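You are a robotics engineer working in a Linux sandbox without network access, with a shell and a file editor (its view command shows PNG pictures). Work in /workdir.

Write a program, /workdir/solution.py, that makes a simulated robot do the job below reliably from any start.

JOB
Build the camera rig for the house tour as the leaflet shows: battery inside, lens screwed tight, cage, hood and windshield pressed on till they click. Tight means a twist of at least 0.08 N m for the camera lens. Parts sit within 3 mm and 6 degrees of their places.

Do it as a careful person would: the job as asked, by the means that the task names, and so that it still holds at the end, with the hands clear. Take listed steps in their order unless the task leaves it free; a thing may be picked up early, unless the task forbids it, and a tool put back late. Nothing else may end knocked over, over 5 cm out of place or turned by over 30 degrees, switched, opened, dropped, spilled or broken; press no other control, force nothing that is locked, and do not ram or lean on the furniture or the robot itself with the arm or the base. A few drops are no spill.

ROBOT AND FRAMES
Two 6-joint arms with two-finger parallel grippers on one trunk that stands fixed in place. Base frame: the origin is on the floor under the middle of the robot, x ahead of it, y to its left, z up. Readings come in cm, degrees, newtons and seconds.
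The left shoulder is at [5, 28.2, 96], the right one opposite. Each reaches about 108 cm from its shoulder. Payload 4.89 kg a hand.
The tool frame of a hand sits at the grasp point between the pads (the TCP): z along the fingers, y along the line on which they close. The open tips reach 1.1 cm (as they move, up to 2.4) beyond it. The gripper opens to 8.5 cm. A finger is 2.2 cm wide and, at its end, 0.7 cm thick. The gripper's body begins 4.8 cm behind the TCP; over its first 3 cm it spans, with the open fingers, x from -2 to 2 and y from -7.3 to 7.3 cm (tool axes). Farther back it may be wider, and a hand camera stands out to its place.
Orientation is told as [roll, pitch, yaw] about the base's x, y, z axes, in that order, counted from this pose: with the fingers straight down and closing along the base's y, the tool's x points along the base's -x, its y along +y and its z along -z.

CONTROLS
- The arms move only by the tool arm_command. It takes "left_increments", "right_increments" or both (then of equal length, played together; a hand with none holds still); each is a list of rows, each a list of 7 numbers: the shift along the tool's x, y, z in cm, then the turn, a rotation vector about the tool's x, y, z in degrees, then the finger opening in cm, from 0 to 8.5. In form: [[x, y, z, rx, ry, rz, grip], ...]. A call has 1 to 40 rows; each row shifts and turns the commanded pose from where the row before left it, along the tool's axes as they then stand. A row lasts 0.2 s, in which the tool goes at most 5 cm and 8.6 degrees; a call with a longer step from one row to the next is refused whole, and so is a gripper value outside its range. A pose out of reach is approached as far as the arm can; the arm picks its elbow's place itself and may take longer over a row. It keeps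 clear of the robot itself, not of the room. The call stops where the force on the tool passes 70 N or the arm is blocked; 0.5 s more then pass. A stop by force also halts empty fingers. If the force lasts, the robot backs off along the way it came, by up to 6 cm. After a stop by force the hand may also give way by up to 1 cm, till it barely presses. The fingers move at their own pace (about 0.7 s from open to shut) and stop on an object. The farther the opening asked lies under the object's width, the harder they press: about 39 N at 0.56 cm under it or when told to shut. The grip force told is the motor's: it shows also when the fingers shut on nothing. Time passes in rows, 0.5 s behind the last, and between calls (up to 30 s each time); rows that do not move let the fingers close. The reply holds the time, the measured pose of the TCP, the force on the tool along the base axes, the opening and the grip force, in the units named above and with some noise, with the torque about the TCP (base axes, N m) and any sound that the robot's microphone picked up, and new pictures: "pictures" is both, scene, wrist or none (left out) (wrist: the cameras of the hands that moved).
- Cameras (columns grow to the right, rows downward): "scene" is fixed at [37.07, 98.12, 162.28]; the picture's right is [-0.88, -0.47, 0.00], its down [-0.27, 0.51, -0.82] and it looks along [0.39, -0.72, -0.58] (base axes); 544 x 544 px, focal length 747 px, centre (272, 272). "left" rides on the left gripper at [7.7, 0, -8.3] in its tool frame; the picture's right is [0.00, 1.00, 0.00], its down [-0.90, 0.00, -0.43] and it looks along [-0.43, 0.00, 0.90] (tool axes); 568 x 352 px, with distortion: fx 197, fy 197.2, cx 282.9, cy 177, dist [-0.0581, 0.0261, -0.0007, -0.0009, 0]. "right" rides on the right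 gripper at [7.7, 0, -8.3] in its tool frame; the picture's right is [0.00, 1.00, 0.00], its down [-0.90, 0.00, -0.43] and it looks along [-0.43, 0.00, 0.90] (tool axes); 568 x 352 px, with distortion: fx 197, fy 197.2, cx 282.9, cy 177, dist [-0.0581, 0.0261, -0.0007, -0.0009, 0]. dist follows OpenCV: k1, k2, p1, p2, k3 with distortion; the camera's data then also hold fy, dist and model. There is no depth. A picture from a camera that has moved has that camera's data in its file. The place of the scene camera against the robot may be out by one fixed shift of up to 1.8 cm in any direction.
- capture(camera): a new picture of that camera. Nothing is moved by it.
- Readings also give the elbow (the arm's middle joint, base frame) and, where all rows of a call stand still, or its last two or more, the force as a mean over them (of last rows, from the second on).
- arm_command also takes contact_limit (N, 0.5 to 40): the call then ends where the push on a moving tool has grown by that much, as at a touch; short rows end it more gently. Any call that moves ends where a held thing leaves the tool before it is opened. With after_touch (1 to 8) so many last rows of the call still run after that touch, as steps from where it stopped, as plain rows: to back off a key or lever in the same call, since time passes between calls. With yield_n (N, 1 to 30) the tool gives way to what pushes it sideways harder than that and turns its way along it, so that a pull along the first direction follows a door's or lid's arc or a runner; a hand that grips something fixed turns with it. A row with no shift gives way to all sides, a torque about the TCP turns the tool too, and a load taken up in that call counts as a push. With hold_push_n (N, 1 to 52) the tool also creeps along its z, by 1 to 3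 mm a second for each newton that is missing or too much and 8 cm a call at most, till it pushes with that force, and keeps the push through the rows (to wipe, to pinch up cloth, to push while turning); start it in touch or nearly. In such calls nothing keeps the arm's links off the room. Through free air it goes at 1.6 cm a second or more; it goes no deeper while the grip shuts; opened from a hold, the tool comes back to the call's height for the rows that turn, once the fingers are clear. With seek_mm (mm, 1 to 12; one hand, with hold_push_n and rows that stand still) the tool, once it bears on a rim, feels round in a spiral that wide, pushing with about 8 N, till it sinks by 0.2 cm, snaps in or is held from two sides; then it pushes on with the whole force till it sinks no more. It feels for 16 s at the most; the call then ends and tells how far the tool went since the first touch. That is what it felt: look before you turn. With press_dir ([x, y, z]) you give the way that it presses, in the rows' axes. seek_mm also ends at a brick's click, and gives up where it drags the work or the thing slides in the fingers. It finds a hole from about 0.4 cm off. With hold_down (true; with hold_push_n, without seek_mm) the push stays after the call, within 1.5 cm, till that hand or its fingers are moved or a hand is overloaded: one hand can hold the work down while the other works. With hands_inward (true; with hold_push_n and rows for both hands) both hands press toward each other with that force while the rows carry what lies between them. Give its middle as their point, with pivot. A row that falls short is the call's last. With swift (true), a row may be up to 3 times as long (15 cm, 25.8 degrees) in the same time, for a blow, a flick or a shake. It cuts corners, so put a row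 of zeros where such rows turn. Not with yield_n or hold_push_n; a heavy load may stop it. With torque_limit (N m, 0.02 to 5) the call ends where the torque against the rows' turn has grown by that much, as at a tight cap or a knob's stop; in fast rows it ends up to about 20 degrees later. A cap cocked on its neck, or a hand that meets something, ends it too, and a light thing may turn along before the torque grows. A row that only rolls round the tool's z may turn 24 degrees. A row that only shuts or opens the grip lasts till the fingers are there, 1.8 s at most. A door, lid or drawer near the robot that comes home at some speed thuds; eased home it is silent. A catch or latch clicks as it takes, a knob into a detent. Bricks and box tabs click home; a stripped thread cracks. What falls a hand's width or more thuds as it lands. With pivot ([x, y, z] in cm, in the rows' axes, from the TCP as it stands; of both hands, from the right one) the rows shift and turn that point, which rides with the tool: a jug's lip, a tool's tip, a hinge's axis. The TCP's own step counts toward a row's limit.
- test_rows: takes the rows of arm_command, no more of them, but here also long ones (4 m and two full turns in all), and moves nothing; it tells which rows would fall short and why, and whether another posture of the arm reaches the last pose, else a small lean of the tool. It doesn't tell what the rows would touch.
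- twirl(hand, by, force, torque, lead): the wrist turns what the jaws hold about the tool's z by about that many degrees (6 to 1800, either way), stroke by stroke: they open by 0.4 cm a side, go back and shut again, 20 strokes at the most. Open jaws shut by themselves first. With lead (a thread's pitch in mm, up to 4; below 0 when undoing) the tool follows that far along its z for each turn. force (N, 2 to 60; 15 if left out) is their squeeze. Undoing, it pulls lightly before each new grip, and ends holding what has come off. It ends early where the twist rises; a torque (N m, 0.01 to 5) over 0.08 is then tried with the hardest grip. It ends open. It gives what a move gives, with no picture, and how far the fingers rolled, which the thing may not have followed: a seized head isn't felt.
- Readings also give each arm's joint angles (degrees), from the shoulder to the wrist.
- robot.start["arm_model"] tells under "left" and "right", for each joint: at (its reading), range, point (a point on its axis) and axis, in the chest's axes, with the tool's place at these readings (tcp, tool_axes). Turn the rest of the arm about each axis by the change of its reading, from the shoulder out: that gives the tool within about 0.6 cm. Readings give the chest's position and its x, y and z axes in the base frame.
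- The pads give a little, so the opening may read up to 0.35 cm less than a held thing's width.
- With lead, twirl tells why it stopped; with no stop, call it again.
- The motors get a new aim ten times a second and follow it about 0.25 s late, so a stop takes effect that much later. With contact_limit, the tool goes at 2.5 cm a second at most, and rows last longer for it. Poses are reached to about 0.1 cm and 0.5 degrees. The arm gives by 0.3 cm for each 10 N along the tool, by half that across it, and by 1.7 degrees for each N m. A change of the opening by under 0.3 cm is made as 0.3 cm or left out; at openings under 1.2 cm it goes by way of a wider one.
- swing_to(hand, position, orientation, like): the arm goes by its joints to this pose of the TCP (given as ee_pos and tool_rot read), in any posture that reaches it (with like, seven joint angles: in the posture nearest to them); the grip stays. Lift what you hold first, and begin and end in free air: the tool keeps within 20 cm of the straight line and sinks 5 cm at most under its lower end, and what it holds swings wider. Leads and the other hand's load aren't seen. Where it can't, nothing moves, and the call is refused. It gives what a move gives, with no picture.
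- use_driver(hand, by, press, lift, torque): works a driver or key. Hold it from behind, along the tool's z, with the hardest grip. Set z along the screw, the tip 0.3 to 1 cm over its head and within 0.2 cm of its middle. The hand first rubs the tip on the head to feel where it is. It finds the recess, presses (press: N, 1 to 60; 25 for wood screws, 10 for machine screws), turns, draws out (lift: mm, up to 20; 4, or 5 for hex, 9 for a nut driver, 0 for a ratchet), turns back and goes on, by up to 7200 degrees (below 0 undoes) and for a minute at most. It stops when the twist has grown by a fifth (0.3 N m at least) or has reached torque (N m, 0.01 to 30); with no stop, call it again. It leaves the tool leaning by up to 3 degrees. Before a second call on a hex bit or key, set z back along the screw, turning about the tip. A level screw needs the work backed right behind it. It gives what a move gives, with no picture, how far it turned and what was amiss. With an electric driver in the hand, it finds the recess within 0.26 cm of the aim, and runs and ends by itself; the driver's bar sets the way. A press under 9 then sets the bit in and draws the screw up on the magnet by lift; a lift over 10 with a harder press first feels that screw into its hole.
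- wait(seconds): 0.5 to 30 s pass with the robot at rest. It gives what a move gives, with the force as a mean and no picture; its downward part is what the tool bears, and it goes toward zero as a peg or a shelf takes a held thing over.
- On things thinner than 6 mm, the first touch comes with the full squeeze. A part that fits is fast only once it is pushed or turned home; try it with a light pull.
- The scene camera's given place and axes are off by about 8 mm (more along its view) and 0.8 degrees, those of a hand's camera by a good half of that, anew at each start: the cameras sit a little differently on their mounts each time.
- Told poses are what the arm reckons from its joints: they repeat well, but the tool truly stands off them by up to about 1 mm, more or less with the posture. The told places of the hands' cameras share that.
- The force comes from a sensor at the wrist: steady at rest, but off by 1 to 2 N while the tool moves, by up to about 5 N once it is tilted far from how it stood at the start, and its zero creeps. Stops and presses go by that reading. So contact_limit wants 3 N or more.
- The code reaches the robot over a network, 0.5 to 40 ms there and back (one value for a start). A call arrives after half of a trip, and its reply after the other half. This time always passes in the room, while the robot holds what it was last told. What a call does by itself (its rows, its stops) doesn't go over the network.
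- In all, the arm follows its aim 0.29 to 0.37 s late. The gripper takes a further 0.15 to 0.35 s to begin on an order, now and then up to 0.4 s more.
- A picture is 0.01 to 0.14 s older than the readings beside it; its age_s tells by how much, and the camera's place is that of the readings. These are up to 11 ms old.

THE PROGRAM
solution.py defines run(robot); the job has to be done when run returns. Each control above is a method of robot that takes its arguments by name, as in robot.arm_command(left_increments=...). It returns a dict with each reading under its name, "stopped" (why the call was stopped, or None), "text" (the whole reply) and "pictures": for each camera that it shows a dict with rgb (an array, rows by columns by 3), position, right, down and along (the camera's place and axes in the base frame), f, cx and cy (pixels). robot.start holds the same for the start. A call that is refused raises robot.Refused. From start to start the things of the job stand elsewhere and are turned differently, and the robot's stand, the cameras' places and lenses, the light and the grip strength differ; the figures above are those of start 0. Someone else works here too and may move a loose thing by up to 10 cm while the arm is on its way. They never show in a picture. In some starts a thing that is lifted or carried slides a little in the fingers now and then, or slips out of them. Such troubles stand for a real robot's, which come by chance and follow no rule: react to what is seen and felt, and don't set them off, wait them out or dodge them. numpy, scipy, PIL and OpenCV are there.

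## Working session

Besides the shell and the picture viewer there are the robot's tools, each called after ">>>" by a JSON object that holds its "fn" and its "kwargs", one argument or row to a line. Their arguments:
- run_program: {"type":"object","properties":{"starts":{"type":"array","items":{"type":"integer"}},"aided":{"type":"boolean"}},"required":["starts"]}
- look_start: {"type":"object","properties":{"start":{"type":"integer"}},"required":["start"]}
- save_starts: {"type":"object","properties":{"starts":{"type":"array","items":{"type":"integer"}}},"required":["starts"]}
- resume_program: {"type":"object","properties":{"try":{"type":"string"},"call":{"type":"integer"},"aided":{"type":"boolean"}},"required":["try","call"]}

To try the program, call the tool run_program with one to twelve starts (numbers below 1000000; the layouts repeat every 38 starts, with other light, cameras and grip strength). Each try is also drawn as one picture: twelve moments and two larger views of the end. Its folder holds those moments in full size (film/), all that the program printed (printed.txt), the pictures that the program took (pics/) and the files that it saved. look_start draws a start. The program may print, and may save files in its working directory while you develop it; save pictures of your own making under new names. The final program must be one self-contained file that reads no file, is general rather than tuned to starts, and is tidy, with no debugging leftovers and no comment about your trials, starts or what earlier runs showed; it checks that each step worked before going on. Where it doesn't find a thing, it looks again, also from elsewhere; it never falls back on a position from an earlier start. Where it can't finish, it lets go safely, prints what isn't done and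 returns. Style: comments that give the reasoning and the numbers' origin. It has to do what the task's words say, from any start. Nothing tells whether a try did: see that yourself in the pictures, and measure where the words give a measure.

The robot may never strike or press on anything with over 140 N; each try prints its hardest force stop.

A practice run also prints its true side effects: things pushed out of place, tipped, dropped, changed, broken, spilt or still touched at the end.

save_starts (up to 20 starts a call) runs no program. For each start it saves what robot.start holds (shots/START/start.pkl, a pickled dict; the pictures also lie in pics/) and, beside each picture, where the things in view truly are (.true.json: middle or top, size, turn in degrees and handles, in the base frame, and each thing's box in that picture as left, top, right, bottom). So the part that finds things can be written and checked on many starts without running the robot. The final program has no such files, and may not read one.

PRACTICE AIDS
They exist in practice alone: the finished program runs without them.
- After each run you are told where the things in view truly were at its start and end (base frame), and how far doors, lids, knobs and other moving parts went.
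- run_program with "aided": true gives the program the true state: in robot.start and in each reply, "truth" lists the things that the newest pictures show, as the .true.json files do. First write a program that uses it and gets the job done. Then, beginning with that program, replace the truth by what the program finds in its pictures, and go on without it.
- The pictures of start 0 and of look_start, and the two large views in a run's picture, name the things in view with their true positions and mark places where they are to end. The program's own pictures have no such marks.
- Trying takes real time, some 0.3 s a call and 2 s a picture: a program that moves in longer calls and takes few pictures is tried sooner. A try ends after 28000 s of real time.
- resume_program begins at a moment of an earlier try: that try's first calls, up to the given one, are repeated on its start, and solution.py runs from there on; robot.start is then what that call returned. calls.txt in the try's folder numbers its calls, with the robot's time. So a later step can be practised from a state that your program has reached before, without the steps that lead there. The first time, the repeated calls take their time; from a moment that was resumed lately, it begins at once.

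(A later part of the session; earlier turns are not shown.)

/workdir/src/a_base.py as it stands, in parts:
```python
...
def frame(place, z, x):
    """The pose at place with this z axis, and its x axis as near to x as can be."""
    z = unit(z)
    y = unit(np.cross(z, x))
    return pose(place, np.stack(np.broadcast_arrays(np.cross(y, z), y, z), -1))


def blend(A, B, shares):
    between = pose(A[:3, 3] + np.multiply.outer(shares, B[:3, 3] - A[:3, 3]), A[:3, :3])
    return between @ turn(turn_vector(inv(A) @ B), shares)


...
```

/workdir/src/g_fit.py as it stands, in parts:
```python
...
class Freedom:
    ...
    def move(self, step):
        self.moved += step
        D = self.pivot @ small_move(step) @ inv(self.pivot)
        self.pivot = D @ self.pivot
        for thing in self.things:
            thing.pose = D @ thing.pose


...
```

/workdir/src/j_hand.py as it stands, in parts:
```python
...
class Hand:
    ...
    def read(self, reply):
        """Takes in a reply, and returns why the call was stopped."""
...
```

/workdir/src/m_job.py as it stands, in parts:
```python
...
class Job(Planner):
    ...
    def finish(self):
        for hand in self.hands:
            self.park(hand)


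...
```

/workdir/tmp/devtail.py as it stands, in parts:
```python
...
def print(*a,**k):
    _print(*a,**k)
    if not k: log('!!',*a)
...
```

```bash
cd /workdir && cat src/k_bench.py src/l_plan.py
```

```text
# ----------------------------------------------------------------------------------------------
# The bench: what is known about the table, and how it is kept up to date by looking
# ----------------------------------------------------------------------------------------------

# The left hand's survey (the right one's is mirrored): the camera's place, the spot that it
# looks at, and the way of the picture's long side. Every spot in reach is seen from three sides.
SURVEY = [((58, 44, 102), (80, 38, 75), Y), ((58, 12, 102), (80, 20, 75), Y),
          ((70, 20, 104), (79, 0, 75), X), ((80, 6, 102), (83, 24, 75), X),
          ((76, 28, 102), (92, 28, 75), Y), ((88, 32, 104), (83, 30, 75), X),
          ((80, 58, 102), (82, 38, 75), X)]
PARKED = (52, 52, 104)
BACK = 7.0          # how far the open hand comes in and leaves straight along its fingers
HOVER = 3.0         # how far over the table, or short of a rim, a carried part stops for a look
# Before anything is seen: the table with parts of up to 11 cm, and where the leaflet may stand.
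UNSEEN = crate((58, 150), 200, (0, 85)) + crate((96, 150), 200, (0, 33)).at(
    shift(96, 0, TABLE_TOP) @ turn(Y, 29) @ shift(-96, 0, 0))


def aims(place, target, rolls=np.arange(0, 360, 15)):
    """Poses of the TCP that put the camera at a place, with the target clear above the fingers."""
    facing = frame(place, np.subtract(target, place), Y)[..., None, :, :]
    return facing @ turn(Z, rolls) @ turn(X, -12) @ inv(CAMERA_MOUNT)


def label_vote(battery, views):
    """Above 0 if the battery's pale print lies 3.4 to 4.8 cm up its broad faces, as it does when
    the battery is the right way round."""
    x, z = np.meshgrid(np.linspace(-0.7, 0.7, 8), np.linspace(0.8, 5.4, 24))
    printed = np.where((z > 3.3) & (z < 4.9), 1.0, 0) - ((z > 2.5) & (z < 3.3) | (z > 4.9))
    pattern = (printed - printed[::-1])[:, 0]
    pattern -= np.polyval(np.polyfit(z[:, 0], pattern, 1), z[:, 0])     # blind to shading
    vote = 0
    for view, side in itertools.product(views, (1, -1)):
        points = apply(battery.pose, np.dstack([x, 0 * x + side * 0.9, z]))
        eye, pixels = view.pose[:3, 3], view.project(points).astype(np.float32)
        facing = side * unit(eye - battery.middle) @ battery.pose[:3, 1]
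        hidden = np.isfinite(view.robot_bulk.cast(eye, unit(points - eye).reshape(-1, 3)))
        if facing > 0.3 and view.eye.inside(pixels).all() and not hidden.any():
            red = cv2.remap(view.image, pixels, None, cv2.INTER_LINEAR)[..., 0]
            vote += facing * np.log(red + 0.05).mean(1) @ pattern
    return vote


class Bench:
    def __init__(self, robot):
        self.hands = [Hand(robot, "left"), Hand(robot, "right")]
        squarely = range(-45, 46, 15)
        self.table, self.leaflet = Thing("table", yaws=[0]), Thing("leaflet", yaws=squarely)
        self.boards = [Thing("left board", yaws=squarely), Thing("right board", yaws=squarely)]
        self.parts = make_parts()
        self.tripod, self.battery, self.cage, self.camera, self.lens, self.hood = self.parts[:6]
        self.surveys = 0

    @property
    def scene(self):
        things = [self.table, self.leaflet, *self.boards, *self.parts]
        return [thing for thing in things if thing.pose is not None]

    @property
    def rig(self):
        return [self.tripod] + [part for part in self.parts[1:] if part.on]

    @property
    def loads(self):
        return [hand.load for hand in self.hands]

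    def other(self, hand):
        return self.hands[hand is self.hands[0]]

    def clutter(self, *without):
        """The bulk of all but the arms. Loose parts are the least certain, and the easiest upset."""
        total = UNSEEN if self.table.pose is None else NOTHING
        for thing in self.scene:
            if thing not in without:
                known = thing in (self.table, *self.boards, *self.rig)
                total += thing.bulk.grown(0 if known else 0.3).at(thing.pose)
        return total

    def travel(self, hand, goal):
        hand.travel(goal, self.clutter(hand.load) + self.other(hand).bulk())

    def park(self, hand):
        """Out of the other arm's way. A load is kept low and over the table."""
        goal = pose(PARKED * hand.mirror, FINGERS_DOWN)
        if hand.load:
            places = np.array([(x, y, z) for z in (88, 94, 100) for y in (50, 40) for x in (72, 64)])
            goals = pose(places * hand.mirror, np.array([hand.T[:3, :3], FINGERS_DOWN])[:, None])
            goals = goals.reshape(-1, 4, 4)
            bulk = hand_bulk(hand.width) + hand.load.bulk.at(inv(hand.grasp))
            goal = goals[hand.room(goals, bulk, self.clutter(hand.load)).argmax()]
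        if gap(hand.T, goal)[0] > 1:
            self.travel(hand, goal)

    # Looking

    def look(self, hand):
        pads = hand.T @ turn(Z, [0, 180]) @ shift(0, hand.width / 2, fingertip(hand.width))
        bulk = sum(((finger_bulk(h.width) + palm_bulk(h.width)).at(h.T) for h in self.hands), NOTHING)
        other = self.other(hand)
        return View(hand.picture(), hand.eye, bulk + arm_bulk(other.kin, other.q), pads)

    def look_round(self, hand, stations):
        """A view from each station, or from higher up where there is no room for the hand."""
        views = []
        self.park(self.other(hand))
        hand.jaws(8.5)
        for place, target, wide in stations:
            poses = aims(place + np.outer([0, 4, 8, 12], Z), target).reshape(-1, 4, 4)
            obstacles = self.clutter() + self.other(hand).bulk()
            cost = (np.abs(hand.kin.inverse(poses) - hand.q).max(1) / 300
                    - np.abs(poses[:, :3, 1] @ wide) + np.repeat([0, 0.4, 0.8, 1.2], 24))
            free = np.flatnonzero(hand.room(poses, hand_bulk(8.5), obstacles) > 1)
            if len(free):
                self.travel(hand, poses[free[cost[free].argmin()]])
                views.append(self.look(hand))
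        return views

    def survey(self):
        """Views of the whole table from the empty hands, from other places each time."""
        offset = np.random.default_rng(self.surveys).normal(0, 3 * (self.surveys > 0), (7, 3))
        self.surveys += 1
        views = []
        for hand in self.hands:
            if not hand.load:
                views += self.look_round(hand, [
                    (place * hand.mirror + aside * [1, 1, 0], target * hand.mirror, wide)
                    for (place, target, wide), aside in zip(SURVEY, offset)])
        return views

    def ground(self, thing):
        """The cells of the FIELD on which the thing may be found."""
        points = np.dstack([FIELD, np.full(FIELD.shape[:2], TABLE_TOP)])
        where = (np.abs(FIELD - self.table.middle[:2]) < self.table.shape.high[:2] - 1).all(-1)
        if thing in self.boards:
            where &= (FIELD[..., 1] > self.table.middle[1]) == (thing is self.boards[0])
        if thing is not self.leaflet:       # neither under the leaflet nor behind it
            x, y, _ = np.moveaxis(apply(inv(self.leaflet.pose), points), -1, 0)
            where &= (x < 0) | (np.abs(y) > 22)
        return where

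    def find(self, thing, views):
        """Searches the views. A find has edges where the model has them: a share of 0.7 or more
        is usual, while shadows and print that are taken for a part stay under 0.5."""
        where, finds = self.ground(thing), []
        for _ in range(3):
            gain, support = search(thing, views, self.scene, where)
            finds.append((support * (gain > 0.5), thing.pose))
            if finds[-1][0] > 0.6:
                break
            where = where & (np.linalg.norm(FIELD - thing.middle[:2], axis=-1) > 7)
        support, thing.pose = max(finds, key=lambda find: find[0])
        thing.views = [view for view in views if view.eye.inside(view.project(thing.middle))]
        if thing is self.battery and label_vote(thing, thing.views) < 0:
            thing.pose = thing.pose @ shift(z=6.2) @ turn(Y, 180)
        return support

    def first_survey(self):
        """Finds the large things, fits the cameras' true seats to them, then finds the parts."""
        views = self.survey()
        for hand in self.hands:
            get_used_to(hand.eye, [view for view in views if view.eye is hand.eye])
        find_table(self.table, views)
        for thing in (self.leaflet, *self.boards, self.tripod):
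            self.find(thing, views)
        support = fit(views, [standing([thing]) for thing in self.scene], self.scene,
                      (5, 4, 3, 2, 1.5, 1, 1, 0.8, 0.8), calibrate=True)
        if min(support.values()) < 0.5:
            for thing in self.scene:
                thing.pose = None
            raise Trouble("the table, its boards and the tripod are not seen clearly")
        self.find_parts(self.parts[1:], views)

    def find_parts(self, parts, views):
        """Large ones first, since each find helps to explain the pictures for the next."""
        for part in parts:
            part.pose = None
        for part in sorted(parts, key=lambda part: -part.shape.faces[2].mean()):
            if self.find(part, views) < 0.5:
                part.pose = None

    def evidence(self, thing, views):
        """The mean gain of the thing's colours in the views, and how many views' worth is seen."""
        backdrops = [Backdrop(view, [t for t in self.scene if t is not thing]) for view in views]
        _, gain, seen = weigh(thing.shape, thing.pose[None], backdrops, 200)
        return gain[0], seen[0]

    def check_for_moves(self, view):
        """A loose part in plain view must be where it was."""
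        for part in self.parts:
            if part.pose is not None and not part.on and part not in self.loads:
                if np.linalg.norm(part.middle - view.pose[:3, 3]) < 35:
                    gain, seen = self.evidence(part, [view])
                    if gain < 0 and seen > 0.7:
                        raise Trouble(f"the {part.name} is no longer where it was")

    def confirm(self, part, view):
        """Refines a lying part's pose with a close view, which has the last word on its place."""
        self.check_for_moves(view)
        part.views.append(view)
        if len(part.views) > 1:
            fit(part.views, [loose(part) if part.ups else standing([part])], self.scene)
        sliding = Freedom([part], pose(part.middle), [1, 1, 0.002, 0.02, 0.02, 5])
        if fit([view], [sliding], self.scene, (5, 4, 3, 2, 1.5, 1, 0.8), 0.001)[part] < 0.4:
            raise Trouble(f"the {part.name} is not as it was")

    def take_stock(self):
        """A new survey, after which every thing is either seen where it is or counted as lost."""
        if self.table.pose is None:
            return self.first_survey()
        views = self.survey()

        def stays(thing, freedom):
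            return (fit(views, [freedom], self.scene)[thing] > 0.5
                    and self.evidence(thing, views)[0] > 0.3)

        for thing in (self.leaflet, *self.boards):
            if not stays(thing, standing([thing])):
                self.find(thing, views)
        if self.tripod not in self.loads and not stays(self.tripod, standing(self.rig)):
            self.find_rig(views)
        for part in self.rig[1:]:
            if not self.is_seated(part, views):
                part.on = part.fast = False
        lying = [part for part in self.parts[1:] if not part.on and part not in self.loads]
        for part in lying:
            part.views = [view for view in views if part.pose is not None
                          and view.eye.inside(view.project(part.middle))]
        self.find_parts([part for part in lying if part.pose is None
                         or not stays(part, loose(part))], views)

    def find_rig(self, views):
        """The tripod's legs look alike, so what it carries helps to tell how it is turned."""
        carried = {part: inv(self.tripod.pose) @ part.pose for part in self.rig}
        for part in carried:
            part.pose = None
        self.find(self.tripod, views)
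        finds = []
        for T in self.tripod.pose @ turn(Z, [0, 120, 240]):
            for part, offset in carried.items():
                part.pose = T @ offset
            support = fit(views, [standing(self.rig)], self.scene)
            finds.append((np.mean(list(support.values())), support[self.tripod], self.tripod.pose))
        _, support, T = max(finds, key=lambda find: find[0])
        for part, offset in carried.items():
            part.pose = T @ offset
        self.tripod.views = views
        if support < 0.5:
            raise Trouble("the tripod is not seen standing")

    def is_seated(self, part, views):
        """Whether the views show a mounted part within the job's 3 mm and 6 degrees of its seat.
        Once the cage is on, it hides the battery and keeps it in."""
        if part is self.battery and self.cage.on:
            return True
        rest = [other for other in self.rig if other is not part]
        support = fit(views, [standing(rest), loose(part, 0.3, 3)], self.scene)[part]
        distance, angle = gap(*np.array([part.pose, part.home]) @ pose(part.shape.middle))
        if part.host.on | (part.host is self.tripod) and support > 0.35 and distance < 0.3 and angle < 6:
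            part.pose = part.home
            return True
        return False

    def straighten_rig(self):
        """Sets each mounted part exactly on its seat."""
        for part in self.rig[1:]:
            part.pose = part.home

    def measure_load(self, hand, views, freedoms=()):
        """Fits the held part, which may have slid between the pads, with the other freedoms."""
        part = hand.load
        if len(views) > 1:
            freedom = functools.partial(loose, part)
        else:       # one view cannot tell depth, but the pads keep the part in their plane
            freedom = functools.partial(Freedom, [part], hand.T, [1, 0.002, 1, 0.02, 10, 0.02])
        before = part.pose
        support = fit(views, [freedom(), *freedoms], self.scene)
        backdrops = [Backdrop(view, [t for t in self.scene if t is not part]) for view in views]
        slid = climb(part.shape, before[None], backdrops, np.array([0.6, 0.6, 0.6, 8, 8, 8]))[0]
        slid = part.like(slid, before)
        distance, angle = gap(*np.array([slid, part.pose]) @ pose(part.shape.middle))
        if distance > 0.3 or angle > 8 or support[part] < 0.6:
            fitted, part.pose = part.pose, slid
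            again = fit(views, [freedom()], self.scene)[part]
            scores = weigh(part.shape, np.array([fitted, part.pose]), backdrops, 400)[0]
            if again * scores[1] > support[part] * scores[0]:
                support[part] = again
            else:
                part.pose = fitted
        hand.grasp = inv(part.pose) @ hand.T
        return support

    def rig_freedoms(self, host):
        """The rig slides easily, and the host may sit a little loosely on it."""
        self.straighten_rig()
        play = Freedom([host], pose(host.middle), [0.1, 0.1, 0.1, 0.1, 0.1, 2])
        return [standing(self.rig), play]

    def viewpoint(self, hand, part, target):
        """A pose from which the free hand sees the held part meet its seat: near, unhidden, from a
        little above, and across the line of sight of the hand that holds it."""
        worker = self.other(hand)
        at_rim = target @ pose(part.rim * part.way)
        spot = apply(at_rim, part.shape.middle - part.way * np.ptp(part.shape.hull @ part.way) / 2)
        path = target @ pose(np.outer([0, part.rim + HOVER], part.way)) @ worker.grasp
        path = np.concatenate([path, path[:1] @ shift(z=-BACK)])
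        sweep = hand_bulk(worker.width + 1.4).at(path) + arm_bulk(worker.kin, worker.kin.inverse(path))
        sweep = sum((Bulk(poses, sweep.halves, sweep.radii) for poses in sweep.poses), NOTHING)
        ways = DIRECTIONS[(DIRECTIONS[:, 2] > 0.15) & (DIRECTIONS[:, 2] < 0.75)]
        places = np.vstack([spot + distance * ways for distance in (14, 19)])
        points = apply(at_rim, part.shape.points[::len(part.shape.points) // 40])
        hiders = [thing for thing in self.rig if thing is not part.host]
        own_line = unit(spot - (at_rim @ worker.grasp @ CAMERA_MOUNT)[:3, 3])
        merit = []
        for place in places:
            depth, _ = first_hit(place, unit(points - place),
                                 hand_bulk(worker.width).at(at_rim @ worker.grasp), hiders)
            shown = np.mean(depth > np.linalg.norm(points - place, axis=1))
            across = np.linalg.norm(np.cross(unit(spot - place), own_line))
            merit.append(shown * across * np.linalg.norm(spot - place) ** -0.5)
        poses = aims(places, spot, np.arange(0, 360, 30))
        merit = np.array(merit)[:, None] * (1 - 0.15 * np.abs(poses[..., 2, 1]))
        poses, merit = poses.reshape(-1, 4, 4), merit.ravel()
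        merit /= 1 + hand.strain(hand.kin.inverse(poses))
        merit[hand.room(poses, hand_bulk(hand.width), self.clutter() + sweep) < 1.9] = 0
        if merit.max() == 0:
            raise Trouble(f"there is no place from which to watch the {part.name}")
        return poses[merit.argmax()]


# ----------------------------------------------------------------------------------------------
# Planning: where the rig is built, and by which grasps and resting places a part gets onto it
# ----------------------------------------------------------------------------------------------

# While lens and hood go on, the other hand holds the camera from above, across its sides. Its own
# camera then stands out in front and sees the mount.
HOLD = frame((0, 1.6, 1.6), -Y, Z)
REGRASP = 2.0       # the cost of setting a part down on the way, on the scale of the grasps' costs
CATCH = 90          # degrees that the lens is turned in one grip, for its thread to catch


def twirlable(grasps):
    """The lens is turned about the hand's axis, and the fingertips must pass the tray's wall."""
    x, y, z = np.moveaxis(grasps[..., :3, 3], -1, 0)
    return ((angle_between(grasps[..., :3, 2], -Z) < 4) & (np.hypot(x, y) < 0.2)
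            & (z - fingertip(3.3) > 0.55))


class Planner(Bench):
    def rig_place(self):
        """Between the boards and facing the robot, so that a level hand can screw the lens on with
        its wrist clear of the table; and not over the parts that are picked up later."""
        xs, ys, yaws = np.meshgrid(np.arange(70, 88.0), np.arange(-12, 17.0), np.arange(-105, -59, 15))
        poses = pose(np.stack([xs, ys, 0 * xs + TABLE_TOP], -1)) @ turn(Z, yaws)
        poses = np.concatenate([poses.reshape(-1, 4, 4), [self.tripod.pose]])
        x, y, _ = poses[:, :3, 3].T
        yaw = angle_about(Z, X, poses[:, :3, 0])
        later = sum((part.bulk.at(part.pose) for part in self.parts[3:] if part.pose is not None), NOTHING)
        feet = self.tripod.bulk.at(poses).clearance(self.clutter(self.table, self.tripod))
        shade = crate(19, (-6, 2), (0, 22)).at(poses).clearance(later, 8)
        cost = (((x - 79) / 6) ** 2 + (y / 12) ** 2 + (wrap(yaw + 85) / 20) ** 2
                + (8 - shade) ** 2 / 25 + 2 * (2 - feet) ** 2)
        cost[:-1] += 0.5 + 100 * (feet[:-1] < 0.3)      # a move has to be worth it
        return poses[cost.argmin()]

    def rests(self, part, spots=4):
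        """Poses in which the part could be set down: at the roomiest spots near it, in every way."""
        xs, ys, zs = np.meshgrid(np.arange(62, 90, 1.5), np.arange(-50, 51, 1.5), (TABLE_TOP, BOARD_TOP))
        places = np.stack([xs, ys, zs], -1).reshape(-1, 3)
        radius = part.shape.radius + 0.3
        borne = np.zeros(len(places), bool)
        for thing, margin in ((self.table, radius + 3), *((board, radius) for board in self.boards)):
            local = apply(inv(thing.pose), places)
            borne |= ((np.abs(local[:, :2]) < thing.shape.high[:2] - margin).all(1)
                      & (np.abs(local[:, 2] - 0.8 * (thing in self.boards)) < 0.4))
        places = places[borne]
        places = places[drum(radius, (0.3, 12)).at(pose(places)).clearance(self.clutter(part)) > 0.1]
        merit = crate(0, 0, (2, 20)).at(pose(places)).clearance(
            self.clutter(part, self.table, *self.boards), 13)
        merit -= 0.12 * np.linalg.norm(places - part.middle, axis=1)
        stances = part.stances
        if part.name == "filter":       # too thin to stand
            stances = stances[np.abs(stances[:, 2, 1]) > 0.9]
        if part is self.camera:         # not on its button, nor on its mount
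            stances = stances[(stances[:, 2, 1] > -0.5) & (stances[:, 2, 2] > -0.5)]
        stances = stances[::2]
        stances = pose(-apply(stances, part.shape.middle[None])[:, 0] * [1, 1, 0]) @ stances
        stances[:, 2, 3] -= lowest(part.shape, stances)
        poses = []
        while len(poses) < spots * len(stances) and merit.max(initial=-np.inf) > -np.inf:
            best = places[merit.argmax()]
            poses += list(pose(best) @ stances)
            merit[np.linalg.norm(places - best, axis=1) < 10] = -np.inf
        return poses

    def access(self, hand, part, grip, T, wanted, seated):
        """For each wanted grasp: the cost of gripping or letting go while the part is at T (infinite
        where it cannot be done), and which of the part's equal poses there is best for it."""
        places = T @ part.symmetries
        poses = places[:, None] @ grip.poses
        obstacles = self.clutter(part)
        lift = (part.rim + HOVER) * (T[:3, :3] @ part.way) if seated else HOVER * Z
        lean = angle_between(poses[..., :3, 2], -Z) / 90
        cost = np.where(wanted & (lean < 1.07), 0.8 * lean ** 2, np.inf)
        if seated and part in (self.lens, self.hood):
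            obstacles += hand_bulk(7).at(self.camera.pose @ HOLD @ shift(z=-2))
            askew = angle_between(grip.poses[:, :3, 2], -Z)
            cost += np.abs(poses[..., 2, 0]) + askew / 20       # the two cameras see crosswise
            if part is self.lens:
                cost[:, ~twirlable(grip.poses)] = np.inf
                cost += hand.strain(hand.kin.inverse(poses @ turn(Z, CATCH))).reshape(cost.shape)
        cost += hand.strain(hand.kin.inverse(poses)).reshape(cost.shape)
        for moved, more in ((poses, NOTHING), (poses @ shift(z=-BACK / 2), NOTHING),
                            (poses @ shift(z=-BACK), part.bulk.at(T)),
                            (pose(lift / 2) @ poses, NOTHING), (pose(lift) @ poses, NOTHING)):
            open_ = np.isfinite(cost)
            gaps = hand.room(moved[open_], grip.bulk, obstacles + more)
            cost[open_] += np.where(gaps > 0.1, 0.12 / np.maximum(gaps, 0.1) - 0.06, np.inf)
        return cost.min(0), places[cost.argmin(0)]

    def plan(self, part, goal):
        """The first leg of the cheapest way to bring the part to the goal: the hand, its Grip, the
        TCP's pose for picking up, the pose to take the part to, and whether that is the goal."""
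        options = [(hand, grip) for hand in self.hands for grip in part.grips]
        options += [(hand, Grip(hand.width, hand.grasp[None], np.zeros(1)))
                    for hand in self.hands if hand.load is part]
        grasps = [(hand, grip, G) for hand, grip in options for G in grip.poses]
        holds = np.concatenate([grip.costs for _, grip in options])
        every, held = np.isfinite(holds), part in self.loads

        def access(T, wanted, seated=False):
            masks = np.split(wanted, np.cumsum([len(grip.poses) for _, grip in options]))
            results = [self.access(hand, part, grip, T, mask, seated)
                       for (hand, grip), mask in zip(options, masks)]
            return [np.concatenate(column) for column in zip(*results)]

        if held:
            here, starts = np.r_[holds[:-1] + np.inf, 0], [part.pose] * len(holds)
        else:
            stuck = part.host and gap(part.pose, part.home)[0] < part.rim + 0.5
            here, starts = access(part.pose, every, stuck)
        there, ends = access(goal, every, part is not self.tripod)
        to_go, final = there, every
        if (here + holds + there).min() > (20 if held else 6):
            # Bellman-Ford over the resting places, for ways with up to three new grasps.
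            rests = self.rests(part)
            found = [access(T, every) for T in rests]
            at_rest = np.array([cost for cost, _ in found] + [holds + np.inf])
            wobble = [0.3 * (apply(T, part.shape.middle)[2] - TABLE_TOP) for T in rests] + [0]
            for _ in range(3):
                via = at_rest + ((at_rest + holds + to_go).min(1) + REGRASP + wobble)[:, None]
                to_go = np.minimum(there, via.min(0))
            final = there <= to_go
            ends = [end if last else found[r][1][g]
                    for g, (end, last, r) in enumerate(zip(ends, final, via.argmin(0)))]
        total = here + holds + to_go
        best = total.argmin()
        if np.isinf(total[best]):
            raise Trouble(f"no grasp brings the {part.name} to its place")
        hand, grip, G = grasps[best]
        return hand, grip, starts[best] @ G, ends[best], final[best]
```

```bash
cd /workdir && cat src/m_job.py tmp/devtail.py tmp/build.py tmp/dev.py
```

```text
# ----------------------------------------------------------------------------------------------
# The job
# ----------------------------------------------------------------------------------------------

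# A socket takes a part that is up to 1.3 mm off. If it does not, these offsets are tried in turn.
NUDGES = [(0, 0), (0, 0)] + [(0.14 * np.cos(a), 0.14 * np.sin(a)) for a in np.radians(
    [0, 180, 60, 240, 120, 300])]


class Job(Planner):
    def pick(self, hand, part, grip, T):
        """Returns empty-handed if a close look calls for another plan."""
        self.park(self.other(hand))
        hand.jaws(grip.opening)
        self.travel(hand, T @ shift(z=-BACK))
        before = part.pose
        self.confirm(part, self.look(hand))
        goal = part.like(part.pose, before) @ inv(before) @ T
        distance, angle = gap(goal, T)
        if distance > 0.5 or angle > 4:
            return
        stuck = part.host and gap(part.pose, part.home)[0] < part.rim + 0.5
        self.close_on(hand, part, goal, grip.width, part.squeeze)
        hand.take(part)
        lift = (part.rim + 1) * (part.pose[:3, :3] @ part.way) if stuck else HOVER * Z
        if hand.line(pose(lift) @ hand.T, 0.7, contact_limit=15):
            self.let_go(hand)
            raise Trouble(f"the {part.name} is caught on something")

    def close_on(self, hand, part, T, width, squeeze=0.0):
        opening = hand.opening
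        hand.settle(T @ shift(z=1.5 - BACK))
        hand.line(T @ shift(z=-0.6), 0.5, contact_limit=6)
        hand.line(T, 0.2, contact_limit=6)
        if gap(hand.T, T)[0] < 0.3:
            hand.jaws(squeeze)
            # The pads give by up to 0.35 cm; the filter is thinner than that.
            if squeeze or max(width - 0.45, 0.12) < hand.width < width + 0.25:
                return
            hand.jaws(opening)
        hand.line(hand.T @ shift(z=-BACK), 1.0)
        raise Trouble(f"the fingers did not close on the {part.name} as they should")

    def let_go(self, hand):
        part, hand.load = hand.load, None
        hand.jaws(min(max(hand.width, part.squeeze + 1.1 * (part.squeeze > 0)) + 1.4, 8.5))
        hand.line(hand.T @ shift(z=-BACK), 1.0, contact_limit=8)

    def put_down(self, hand, part, T):
        """Returns with the part still in hand if it has slid too far for this place."""
        self.park(self.other(hand))
        self.travel(hand, shift(z=HOVER) @ T @ hand.grasp)
        view = self.look(hand)
        self.check_for_moves(view)
        self.measure_load(hand, [view])
        if hand.room(shift(z=0.1) @ T @ hand.grasp[None], hand_bulk(hand.width), self.clutter(part)) < 0:
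            return
        hand.settle(shift(z=0.7) @ T @ hand.grasp)
        hand.line(shift(z=-0.4) @ T @ hand.grasp, 0.12, contact_limit=3.5)
        if part.pose[2, 3] > T[2, 3] + 0.4:
            hand.line(shift(z=HOVER) @ hand.T)
            raise Trouble(f"something is in the way of setting the {part.name} down")
        self.let_go(hand)
        part.pose = T
        part.views = [self.look(hand)]

    def measure(self, hand):
        """Both cameras' view of the held part and of the rig that it is to go on."""
        part = hand.load
        views = [self.look(h) for h in self.hands]
        freedoms = self.rig_freedoms(part.host)
        fit(views, freedoms[:1], self.scene, (5, 4, 3))
        support = self.measure_load(hand, views, freedoms)
        if support[part] < 0.4 or support[part.host] < 0.4:
            raise Trouble(f"the {part.name} and the {part.host.name} are not seen as they should be")

    def mount(self, hand, part, T):
        """Returns with the part still in hand if it has slid too far to go on."""
        helper, seat = self.other(hand), inv(part.host.pose) @ T

        def over_seat(height, nudge=(0, 0)):
            aside = frame((0, 0, 0), part.way, X)[:3, :2] @ nudge
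            return part.host.pose @ seat @ pose(height * part.way + aside) @ hand.grasp

        self.park(helper)
        self.travel(hand, over_seat(part.rim + HOVER))
        try:
            if part in (self.lens, self.hood):
                helper.jaws(7.0)
                self.travel(helper, self.camera.pose @ HOLD @ shift(z=-BACK))
                self.measure(hand)
                self.close_on(helper, self.camera, self.camera.pose @ HOLD, 5.6)
            else:
                helper.jaws(8.5)
                self.travel(helper, self.viewpoint(helper, part, T))
                self.measure(hand)
            if not self.insert(hand, part, over_seat):
                return
            self.let_go(hand)
            part.on = True
        finally:
            if hand.load:
                hand.line(pose((part.rim + HOVER - self.height(part)) * (T[:3, :3] @ part.way)) @ hand.T,
                          0.5, contact_limit=15)
            if helper.opening == 0:
                helper.jaws(7.0)
                helper.line(helper.T @ shift(z=-BACK), 1.0)
        part.pose = part.home
        if not self.is_seated(part, [self.look(h) for h in self.hands]):
            raise Trouble(f"the {part.name} does not sit as it should")

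    def height(self, part):
        """How far a part still is from its seat."""
        return (inv(part.home) @ part.pose)[:3, 3] @ part.way

    def insert(self, hand, part, over_seat):
        """Feels the held part into its socket and fastens it."""
        # The light rig slides or rocks from about 10 N on; foam slides in the fingers from 6 N on.
        feel = 3.5 if part.squeeze else 7
        height = part.rim + 0.4
        for nudge in NUDGES:
            if not self.can_seat(hand, part, over_seat(0.25)):
                return False
            hand.settle(over_seat(height))
            self.measure(hand)
            hand.settle(over_seat(height, nudge))
            snaps = hand.snaps
            hand.line(over_seat(-0.5, nudge), 0.13, contact_limit=feel)
            height = self.height(part)
            if height < 0.5:
                if part is self.lens:
                    part.fast = self.screw(hand)
                else:
                    if part.push and not part.squeeze and hand.snaps == snaps:
                        self.push(hand, part)
                    part.fast = not part.push or hand.snaps > snaps
                if part.fast or part not in (self.lens, self.hood):     # these two would fall off
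                    return True
            # A part that is well in only eases off, to be centred anew.
            back = 0.3 if height < part.rim - 0.6 else part.rim + 0.4 - height
            hand.line(pose(back * (part.home[:3, :3] @ part.way)) @ hand.T, 0.2, contact_limit=15)
            height += back
        raise Trouble(f"the {part.name} does not go on")

    def can_seat(self, hand, part, T):
        if part is self.lens and not twirlable(hand.grasp):
            return False
        return hand.room(T[None], hand_bulk(hand.width), self.clutter(part))[0] > 0

    def push(self, hand, part):
        """Slowly, so that the force overshoots its limit by 3 N at most."""
        inward = -part.home[:3, :3] @ part.way
        hand.line(pose((0.8 + part.push / 20) * inward) @ hand.T, 0.06, contact_limit=part.push)

    def screw(self, hand):
        """Turns the lens till it is tight; False if its thread does not catch."""
        start = hand.T
        hand.rows(np.array([turn(Z, CATCH / 9)] * 9), hold_push_n=5)
        if not hand.line(hand.T @ shift(z=-0.7), 0.08, contact_limit=4):
            hand.settle(start @ shift(z=-0.7))
            return False
        hand.rows(np.array([np.eye(4)] * 4), hold_push_n=4)
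        self.lens.pose, self.lens.on, hand.load = self.lens.home, True, None
        for _ in range(6):      # the thread is three turns of 1 mm; 0.08 N m are asked for
            stopped = hand.read(hand.robot.twirl(hand=hand.side, by=360, force=20, torque=0.15, lead=1))
            hand.opening = hand.width
            if "torque asked for" in hand.text:
                return True
        raise Trouble("the lens does not get tight")

    def press(self, part):
        """Presses the cage (in its tray) or the windshield home with the shut fingertips."""
        top = 3.4 if part is self.cage else part.shape.high[2]
        leans = turn(np.array([X, X, X, Y, Y]), [0, 15, -15, 15, -15])
        tips = leans[:, None] @ turn(Z, [0, 90, 180, 270]) @ pose(-fingertip(0) * -Z, FINGERS_DOWN)
        over = (part.pose @ shift(z=top + 3) @ tips).reshape(-1, 4, 4)
        costs = [np.where(hand.room(over, hand_bulk(0), self.clutter()) > 1.5, over[:, 2, 2], np.inf)
                 + hand.strain(hand.kin.inverse(over)) + (hand.opening == 8.5) for hand in self.hands]
        side, best = np.unravel_index(np.argmin(costs), np.shape(costs))
        hand = self.hands[side]
        self.park(self.other(hand))
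        hand.jaws(0)
        self.travel(hand, over[best])
        before = part.pose
        if fit([self.look(hand)], [standing(self.rig)], self.scene, (5, 4, 3, 2, 1.5, 1))[part] < 0.35:
            raise Trouble(f"the {part.name} is not where it was")
        over, snaps = part.pose @ inv(before) @ over[best], hand.snaps
        hand.settle(shift(z=-2) @ over)
        for force in (1, 1.3, 1.6):
            if hand.snaps == snaps:
                hand.line(shift(z=-4 - part.push / 20) @ over, 0.06, contact_limit=min(force * part.push, 40))
        hand.line(over, 0.5)
        part.fast = hand.snaps > snaps
        if not part.fast:
            raise Trouble(f"the {part.name} does not click")

    def advance(self, part):
        """One move toward having the part in its place."""
        if part.pose is None:
            raise Trouble(f"the {part.name} is not found")
        if part.on:
            return self.press(part)
        goal = self.rig_place() if part is self.tripod else part.host.pose @ part.seat
        if part is self.tripod and part not in self.loads and np.allclose(goal, part.pose):
            part.on = part.fast = True
            return
        hand, grip, T, end, final = self.plan(part, goal)
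        if hand.load is not part:
            self.pick(hand, part, grip, T)
        elif final and part.host:
            self.mount(hand, part, end)
        else:
            self.put_down(hand, part, end)
            part.on = part.fast = final and not hand.load

    def undone(self):
        return [part for part in self.parts if not part.fast]

    def finish(self):
        for hand in self.hands:
            self.park(hand)


def run(robot):
    job, troubles, informed = Job(robot), 0, False
    for _ in range(80):
        try:
            if not informed:
                job.take_stock()
                informed = True
            if not job.undone():
                break
            job.advance(job.undone()[0])
        except Trouble as why:
            print(f"Looking again, since {why}.")
            troubles, informed = troubles + 1, False
            if troubles > 3:
                break
    job.finish()
    print("Not done: " + ", ".join(part.name for part in job.undone()) if job.undone() else "Done.")
import pickle, time, copy, traceback
np.set_printoptions(precision=2,suppress=True,linewidth=200)
_LOG=open('log.txt','w') if not globals().get('REPLAY') else sys.stdout
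_N=[0]; _T0=time.time()
def log(*a): print(_N[0],*a,file=_LOG,flush=True)
class Rec:
    def __init__(s,robot):
        s.r=robot; s.start=robot.start; s.Refused=robot.Refused; s.f=open('rec.pkl','wb'); pickle.dump(robot.start,s.f)
    def __getattr__(s,name):
        def call(**k):
            r=getattr(s.r,name)(**k); _N[0]+=1
            c=dict(r); c['pictures']={a:{x:y for x,y in b.items() if x!='rgb'} for a,b in (r.get('pictures') or {}).items()}
            pickle.dump((name,k,c),s.f); s.f.flush()
            ex=[l[:150] for l in r['text'].split('\n') if l and not l.startswith(('left_','right_','chest','t:'))] if name!='capture' else []
            if ex:
                h=k.get('hand') or ('left' if 'left_increments' in k else 'right')
                log('   >',name,h[0],{a:b for a,b in k.items() if 'incr' not in a},r[h+'_contact_force'],ex)
            return r
        return call
def v6(D): return np.r_[D[:3,3],turn_vector(D)]
def hook(cls,name,before=None,after=None):
    f=getattr(cls,name)
    def g(s,*a,**k):
        m=before(s,*a) if before else None
        r=f(s,*a,**k)
        if after: after(s,r,m,*a)
        return r
    setattr(cls,name,g)
_fit=fit; LAST={}
def fit(*a,**k):
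    r=_fit(*a,**k); LAST.update({t.name:round(float(x),2) for t,x in r.items()}); return r
hook(Bench,'find',after=lambda s,r,m,t,v:log('find',t.name,'%.2f'%r,t.middle,t.pose[2,:3]))
hook(Bench,'first_survey',after=lambda s,r,m:log('eyes',*[v6(h.eye.error) for h in s.hands],'%.0fs'%(time.time()-_T0)))
hook(Planner,'plan',after=lambda s,r,m,p,g:log('plan',p.name,r[0].side,'held' if r[0].load else 'w%.1f lean %.0f'%(r[1].width,angle_between(r[2][:3,2],-Z)),'final' if r[4] else ('rest',r[3][:3,3],r[3][2,:3]),'%.0fs'%(time.time()-_T0)))
hook(Bench,'confirm',lambda s,p,v:p.pose,lambda s,r,m,p,v:log(' confirm',v6(inv(m)@p.pose),LAST[p.name]))
hook(Job,'close_on',after=lambda s,r,m,h,p,*a:log(' closed',p.name,h.width))
hook(Bench,'measure_load',lambda s,h,*a:(h.load.pose,h.load.host and h.load.host.pose),lambda s,r,m,h,*a:log(' load',v6(inv(m[0])@h.load.pose),'%.2f'%r[h.load],*(['host',v6(inv(m[1])@h.load.host.pose),'%.2f'%r[h.load.host],'rel',v6(inv(h.load.home)@h.load.pose)] if h.load.host in r else [])))
hook(Job,'height',after=lambda s,r,m,p:log('  at',v6(inv(p.home)@p.pose)))
_like=Part.home.fget
def _seated(s,part,views,f=Bench.is_seated):
    global fit
    g=fit; got=[]
    def spy(*a,**k):
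        r=g(*a,**k); got.append(v6(inv(part.home)@part.pose)); return r
    fit=spy
    try: r=f(s,part,views)
    finally: fit=g
    log(' SEATED' if r else ' UNSEATED',part.name,*got,LAST.get(part.name)); return r
Bench.is_seated=_seated
hook(Job,'advance',lambda s,p:None if globals().get('REPLAY') else pickle.dump({t.name:(t.pose,getattr(t,'on',0),getattr(t,'fast',0)) for t in s.scene}|{h.side:(h.eye.error,h.eye.gain,h.load and h.load.name,h.grasp,h.opening) for h in s.hands},open('state%04d.pkl'%_N[0],'wb')))
_print=print
def print(*a,**k):
    _print(*a,**k)
    if not k: log('!!',*a)
_run=run
def run(robot):
    try: _run(Rec(robot))
    except Exception: print(traceback.format_exc()[-1500:])
    print('calls',_N[0],'%.0fs'%(time.time()-_T0))
import sys,glob
s=''.join(open(f).read() for f in sorted(glob.glob('/workdir/src/[a-z]_*.py')))
if 'dev' in sys.argv: s+='\n\n'+open('/workdir/tmp/devtail.py').read()
open('/workdir/solution.py','w').write(s); compile(s,'s','exec'); print(s.count('\n'),'lines')
import sys,glob,pickle,json,time
for _f in sorted(glob.glob('/workdir/src/[a-z]_*.py')):
    exec(compile(open(_f).read(),_f,'exec'))
np.set_printoptions(precision=2,suppress=True,linewidth=170)
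def start(i): return pickle.load(open(f'/workdir/shots/{i}/start.pkl','rb'))
```

```bash
cd /workdir && python - <<'E'
import re
def sub(f,a,b,n=1):
    s=open(f).read(); assert s.count(a)>=1,(f,a); s=s.replace(a,b) if n==0 else s.replace(a,b,n); open(f,'w').write(s)
sub('src/g_fit.py','''        self.pivot = D @ self.pivot
        for thing in self.things:
            thing.pose = D @ thing.pose
''','''        self.pivot = squared(D @ self.pivot)
        for thing in self.things:
            thing.pose = squared(D @ thing.pose)
''')
sub('src/a_base.py','''def blend(''','''def squared(T):
    """Rid of the rounding errors that pile up in long chains of products."""
    return frame(T[:3, 3], T[:3, 2], T[:3, 0])


def blend(''')
sub('tmp/devtail.py',"'chest','t:'))]","'chest','t:')) and 'joints allow' not in l]")
sub('src/m_job.py','''    job.finish()
''','''    try:
        job.finish()
    except Trouble as why:
        print(why)
''')
E
cat > tmp/ed.py <<'E'
def sub(f,a,b,n=1):
    f=[x for x in __import__('glob').glob('/workdir/src/'+f+'_*.py')][0] if len(f)==1 else f
    s=open(f).read(); assert s.count(a)>=1,(f,a); assert n==0 or s.count(a)==1,('many',f,a); s=s.replace(a,b); open(f,'w').write(s)
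E
python tmp/build.py dev
```

```text
2148 lines
```

>>> {"fn": "run_program", "kwargs": {
  "starts": [20,10]
}}

```text
start 20: the program ran to its end; ended at 646 s after 288 calls; force stops 0; side effects: none; picture: runs/029_start20/film.png
truly, at the start (base frame, cm): tripod grip middle [73.6, -1.4, 79.0], turned 4.0 degrees; battery pack middle [66.5, 22.9, 77.1], turned 16.0 degrees; video camera middle [88.2, 22.5, 76.6], turned 80.0 degrees; video light middle [90.2, -21.1, 78.0], turned 129.0 degrees; light filter middle [70.1, -31.3, 77.4], turned -99.0 degrees; microphone middle [74.5, -18.2, 78.8], turned 49.0 degrees; camera cage middle [92.1, 40.5, 77.4], turned -154.0 degrees; camera lens middle [77.0, -13.5, 76.3], turned 5.0 degrees; lens hood middle [65.6, -17.5, 75.5], turned -7.0 degrees; foam windshield middle [95.1, -18.3, 76.9], turned -91.0 degrees; parts board middle [82.7, 31.9, 75.0], turned -90.0 degrees; parts board middle [78.3, -25.0, 75.2], turned -99.0 degrees
truly, at the end (base frame, cm): tripod grip middle [80.1, 5.1, 79.0], turned -90.0 degrees; video camera middle [77.8, 5.1, 89.0], turned -89.0 degrees; video light middle [90.2, -21.1, 78.0], turned 129.0 degrees; light filter middle [70.1, -31.3, 77.4], turned -99.0 degrees; microphone middle [74.5, -18.2, 78.8], turned 49.0 degrees; camera cage middle [78.0, 5.1, 85.4], turned -89.0 degrees; camera lens middle [74.9, 5.1, 89.6], turned 91.0 degrees; lens hood middle [65.6, -17.5, 75.5], turned -7.0 degrees; foam windshield middle [95.1, -18.3, 76.9], turned -91.0 degrees; parts board middle [82.7, 31.9, 75.0], turned -90.0 degrees; parts board middle [78.3, -25.0, 75.2], turned -99.0 degrees; leaflet middle [109.9, 4.1, 87.3], turned -94.0 degrees
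Looking again, since the lens is no longer where it was.
Traceback (most recent call last):
  File "solution.py", line 2146, in run
    try: _run(Rec(robot))
         ~~~~^^^^^^^^^^^^
  File "solution.py", line 2077, in run
    job.advance(job.undone()[0])
    ~~~~~~~~~~~^^^^^^^^^^^^^^^^^
  File "solution.py", line 2114, in g
    r=f(s,*a,**k)
  File "solution.py", line 2055, in advance
    self.mount(hand, part, end)
    ~~~~~~~~~~^^^^^^^^^^^^^^^^^
  File "solution.py", line 1943, in mount
    self.let_go(hand)
    ~~~~~~~~~~~^^^^^^
  File "solution.py", line 1890, in let_go
    hand.jaws(min(max(hand.width, part.squeeze + 1.1 * (part.squeeze > 0)) + 1.4, 8.5))
                                  ^^^^^^^^^^^^
AttributeError: 'NoneType' object has no attribute 'squeeze'

calls 288 535s

start 10: the program ran to its end; ended at 628 s after 334 calls; force stops 0; side effects: none; picture: runs/029_start10/film.png
truly, at the start (base frame, cm): tripod grip middle [73.4, -2.3, 79.0], turned -168.0 degrees; battery pack middle [94.2, 19.7, 77.9], turned 63.0 degrees; video camera middle [71.7, 28.7, 76.6], turned -48.0 degrees; video light middle [92.3, -20.8, 78.0], turned 109.0 degrees; light filter middle [73.9, -38.0, 77.4], turned -90.0 degrees; microphone middle [91.4, -40.5, 78.8], turned -173.0 degrees; camera cage middle [86.8, 32.6, 77.4], turned -127.0 degrees; camera lens middle [66.3, -24.2, 75.5], turned -2.0 degrees; lens hood middle [79.4, -26.6, 75.8], turned -18.0 degrees; foam windshield middle [92.3, -28.8, 77.6], turned 45.0 degrees; parts board middle [81.0, -30.5, 75.2], turned -90.0 degrees
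truly, at the end (base frame, cm): tripod grip middle [81.1, 0.0, 79.0], turned -90.0 degrees; video camera middle [78.8, 0.0, 89.0], turned -90.0 degrees; video light middle [92.3, -20.8, 78.0], turned 109.0 degrees; light filter middle [73.9, -38.0, 77.4], turned -90.0 degrees; microphone middle [91.4, -40.5, 78.8], turned -173.0 degrees; camera cage middle [79.0, 0.0, 85.4], turned -90.0 degrees; camera lens middle [66.1, 18.1, 75.5], turned 94.0 degrees; lens hood middle [79.4, -26.6, 75.8], turned -18.0 degrees; foam windshield middle [92.3, -28.8, 77.6], turned 45.0 degrees
Looking again, since the camera and the cage are not seen as they should be.
Looking again, since the camera and the cage are not seen as they should be.
Looking again, since the camera and the cage are not seen as they should be.
Looking again, since the lens is not as it was.
Not done: lens, hood, light, filter, microphone, windshield
calls 334 530s
```

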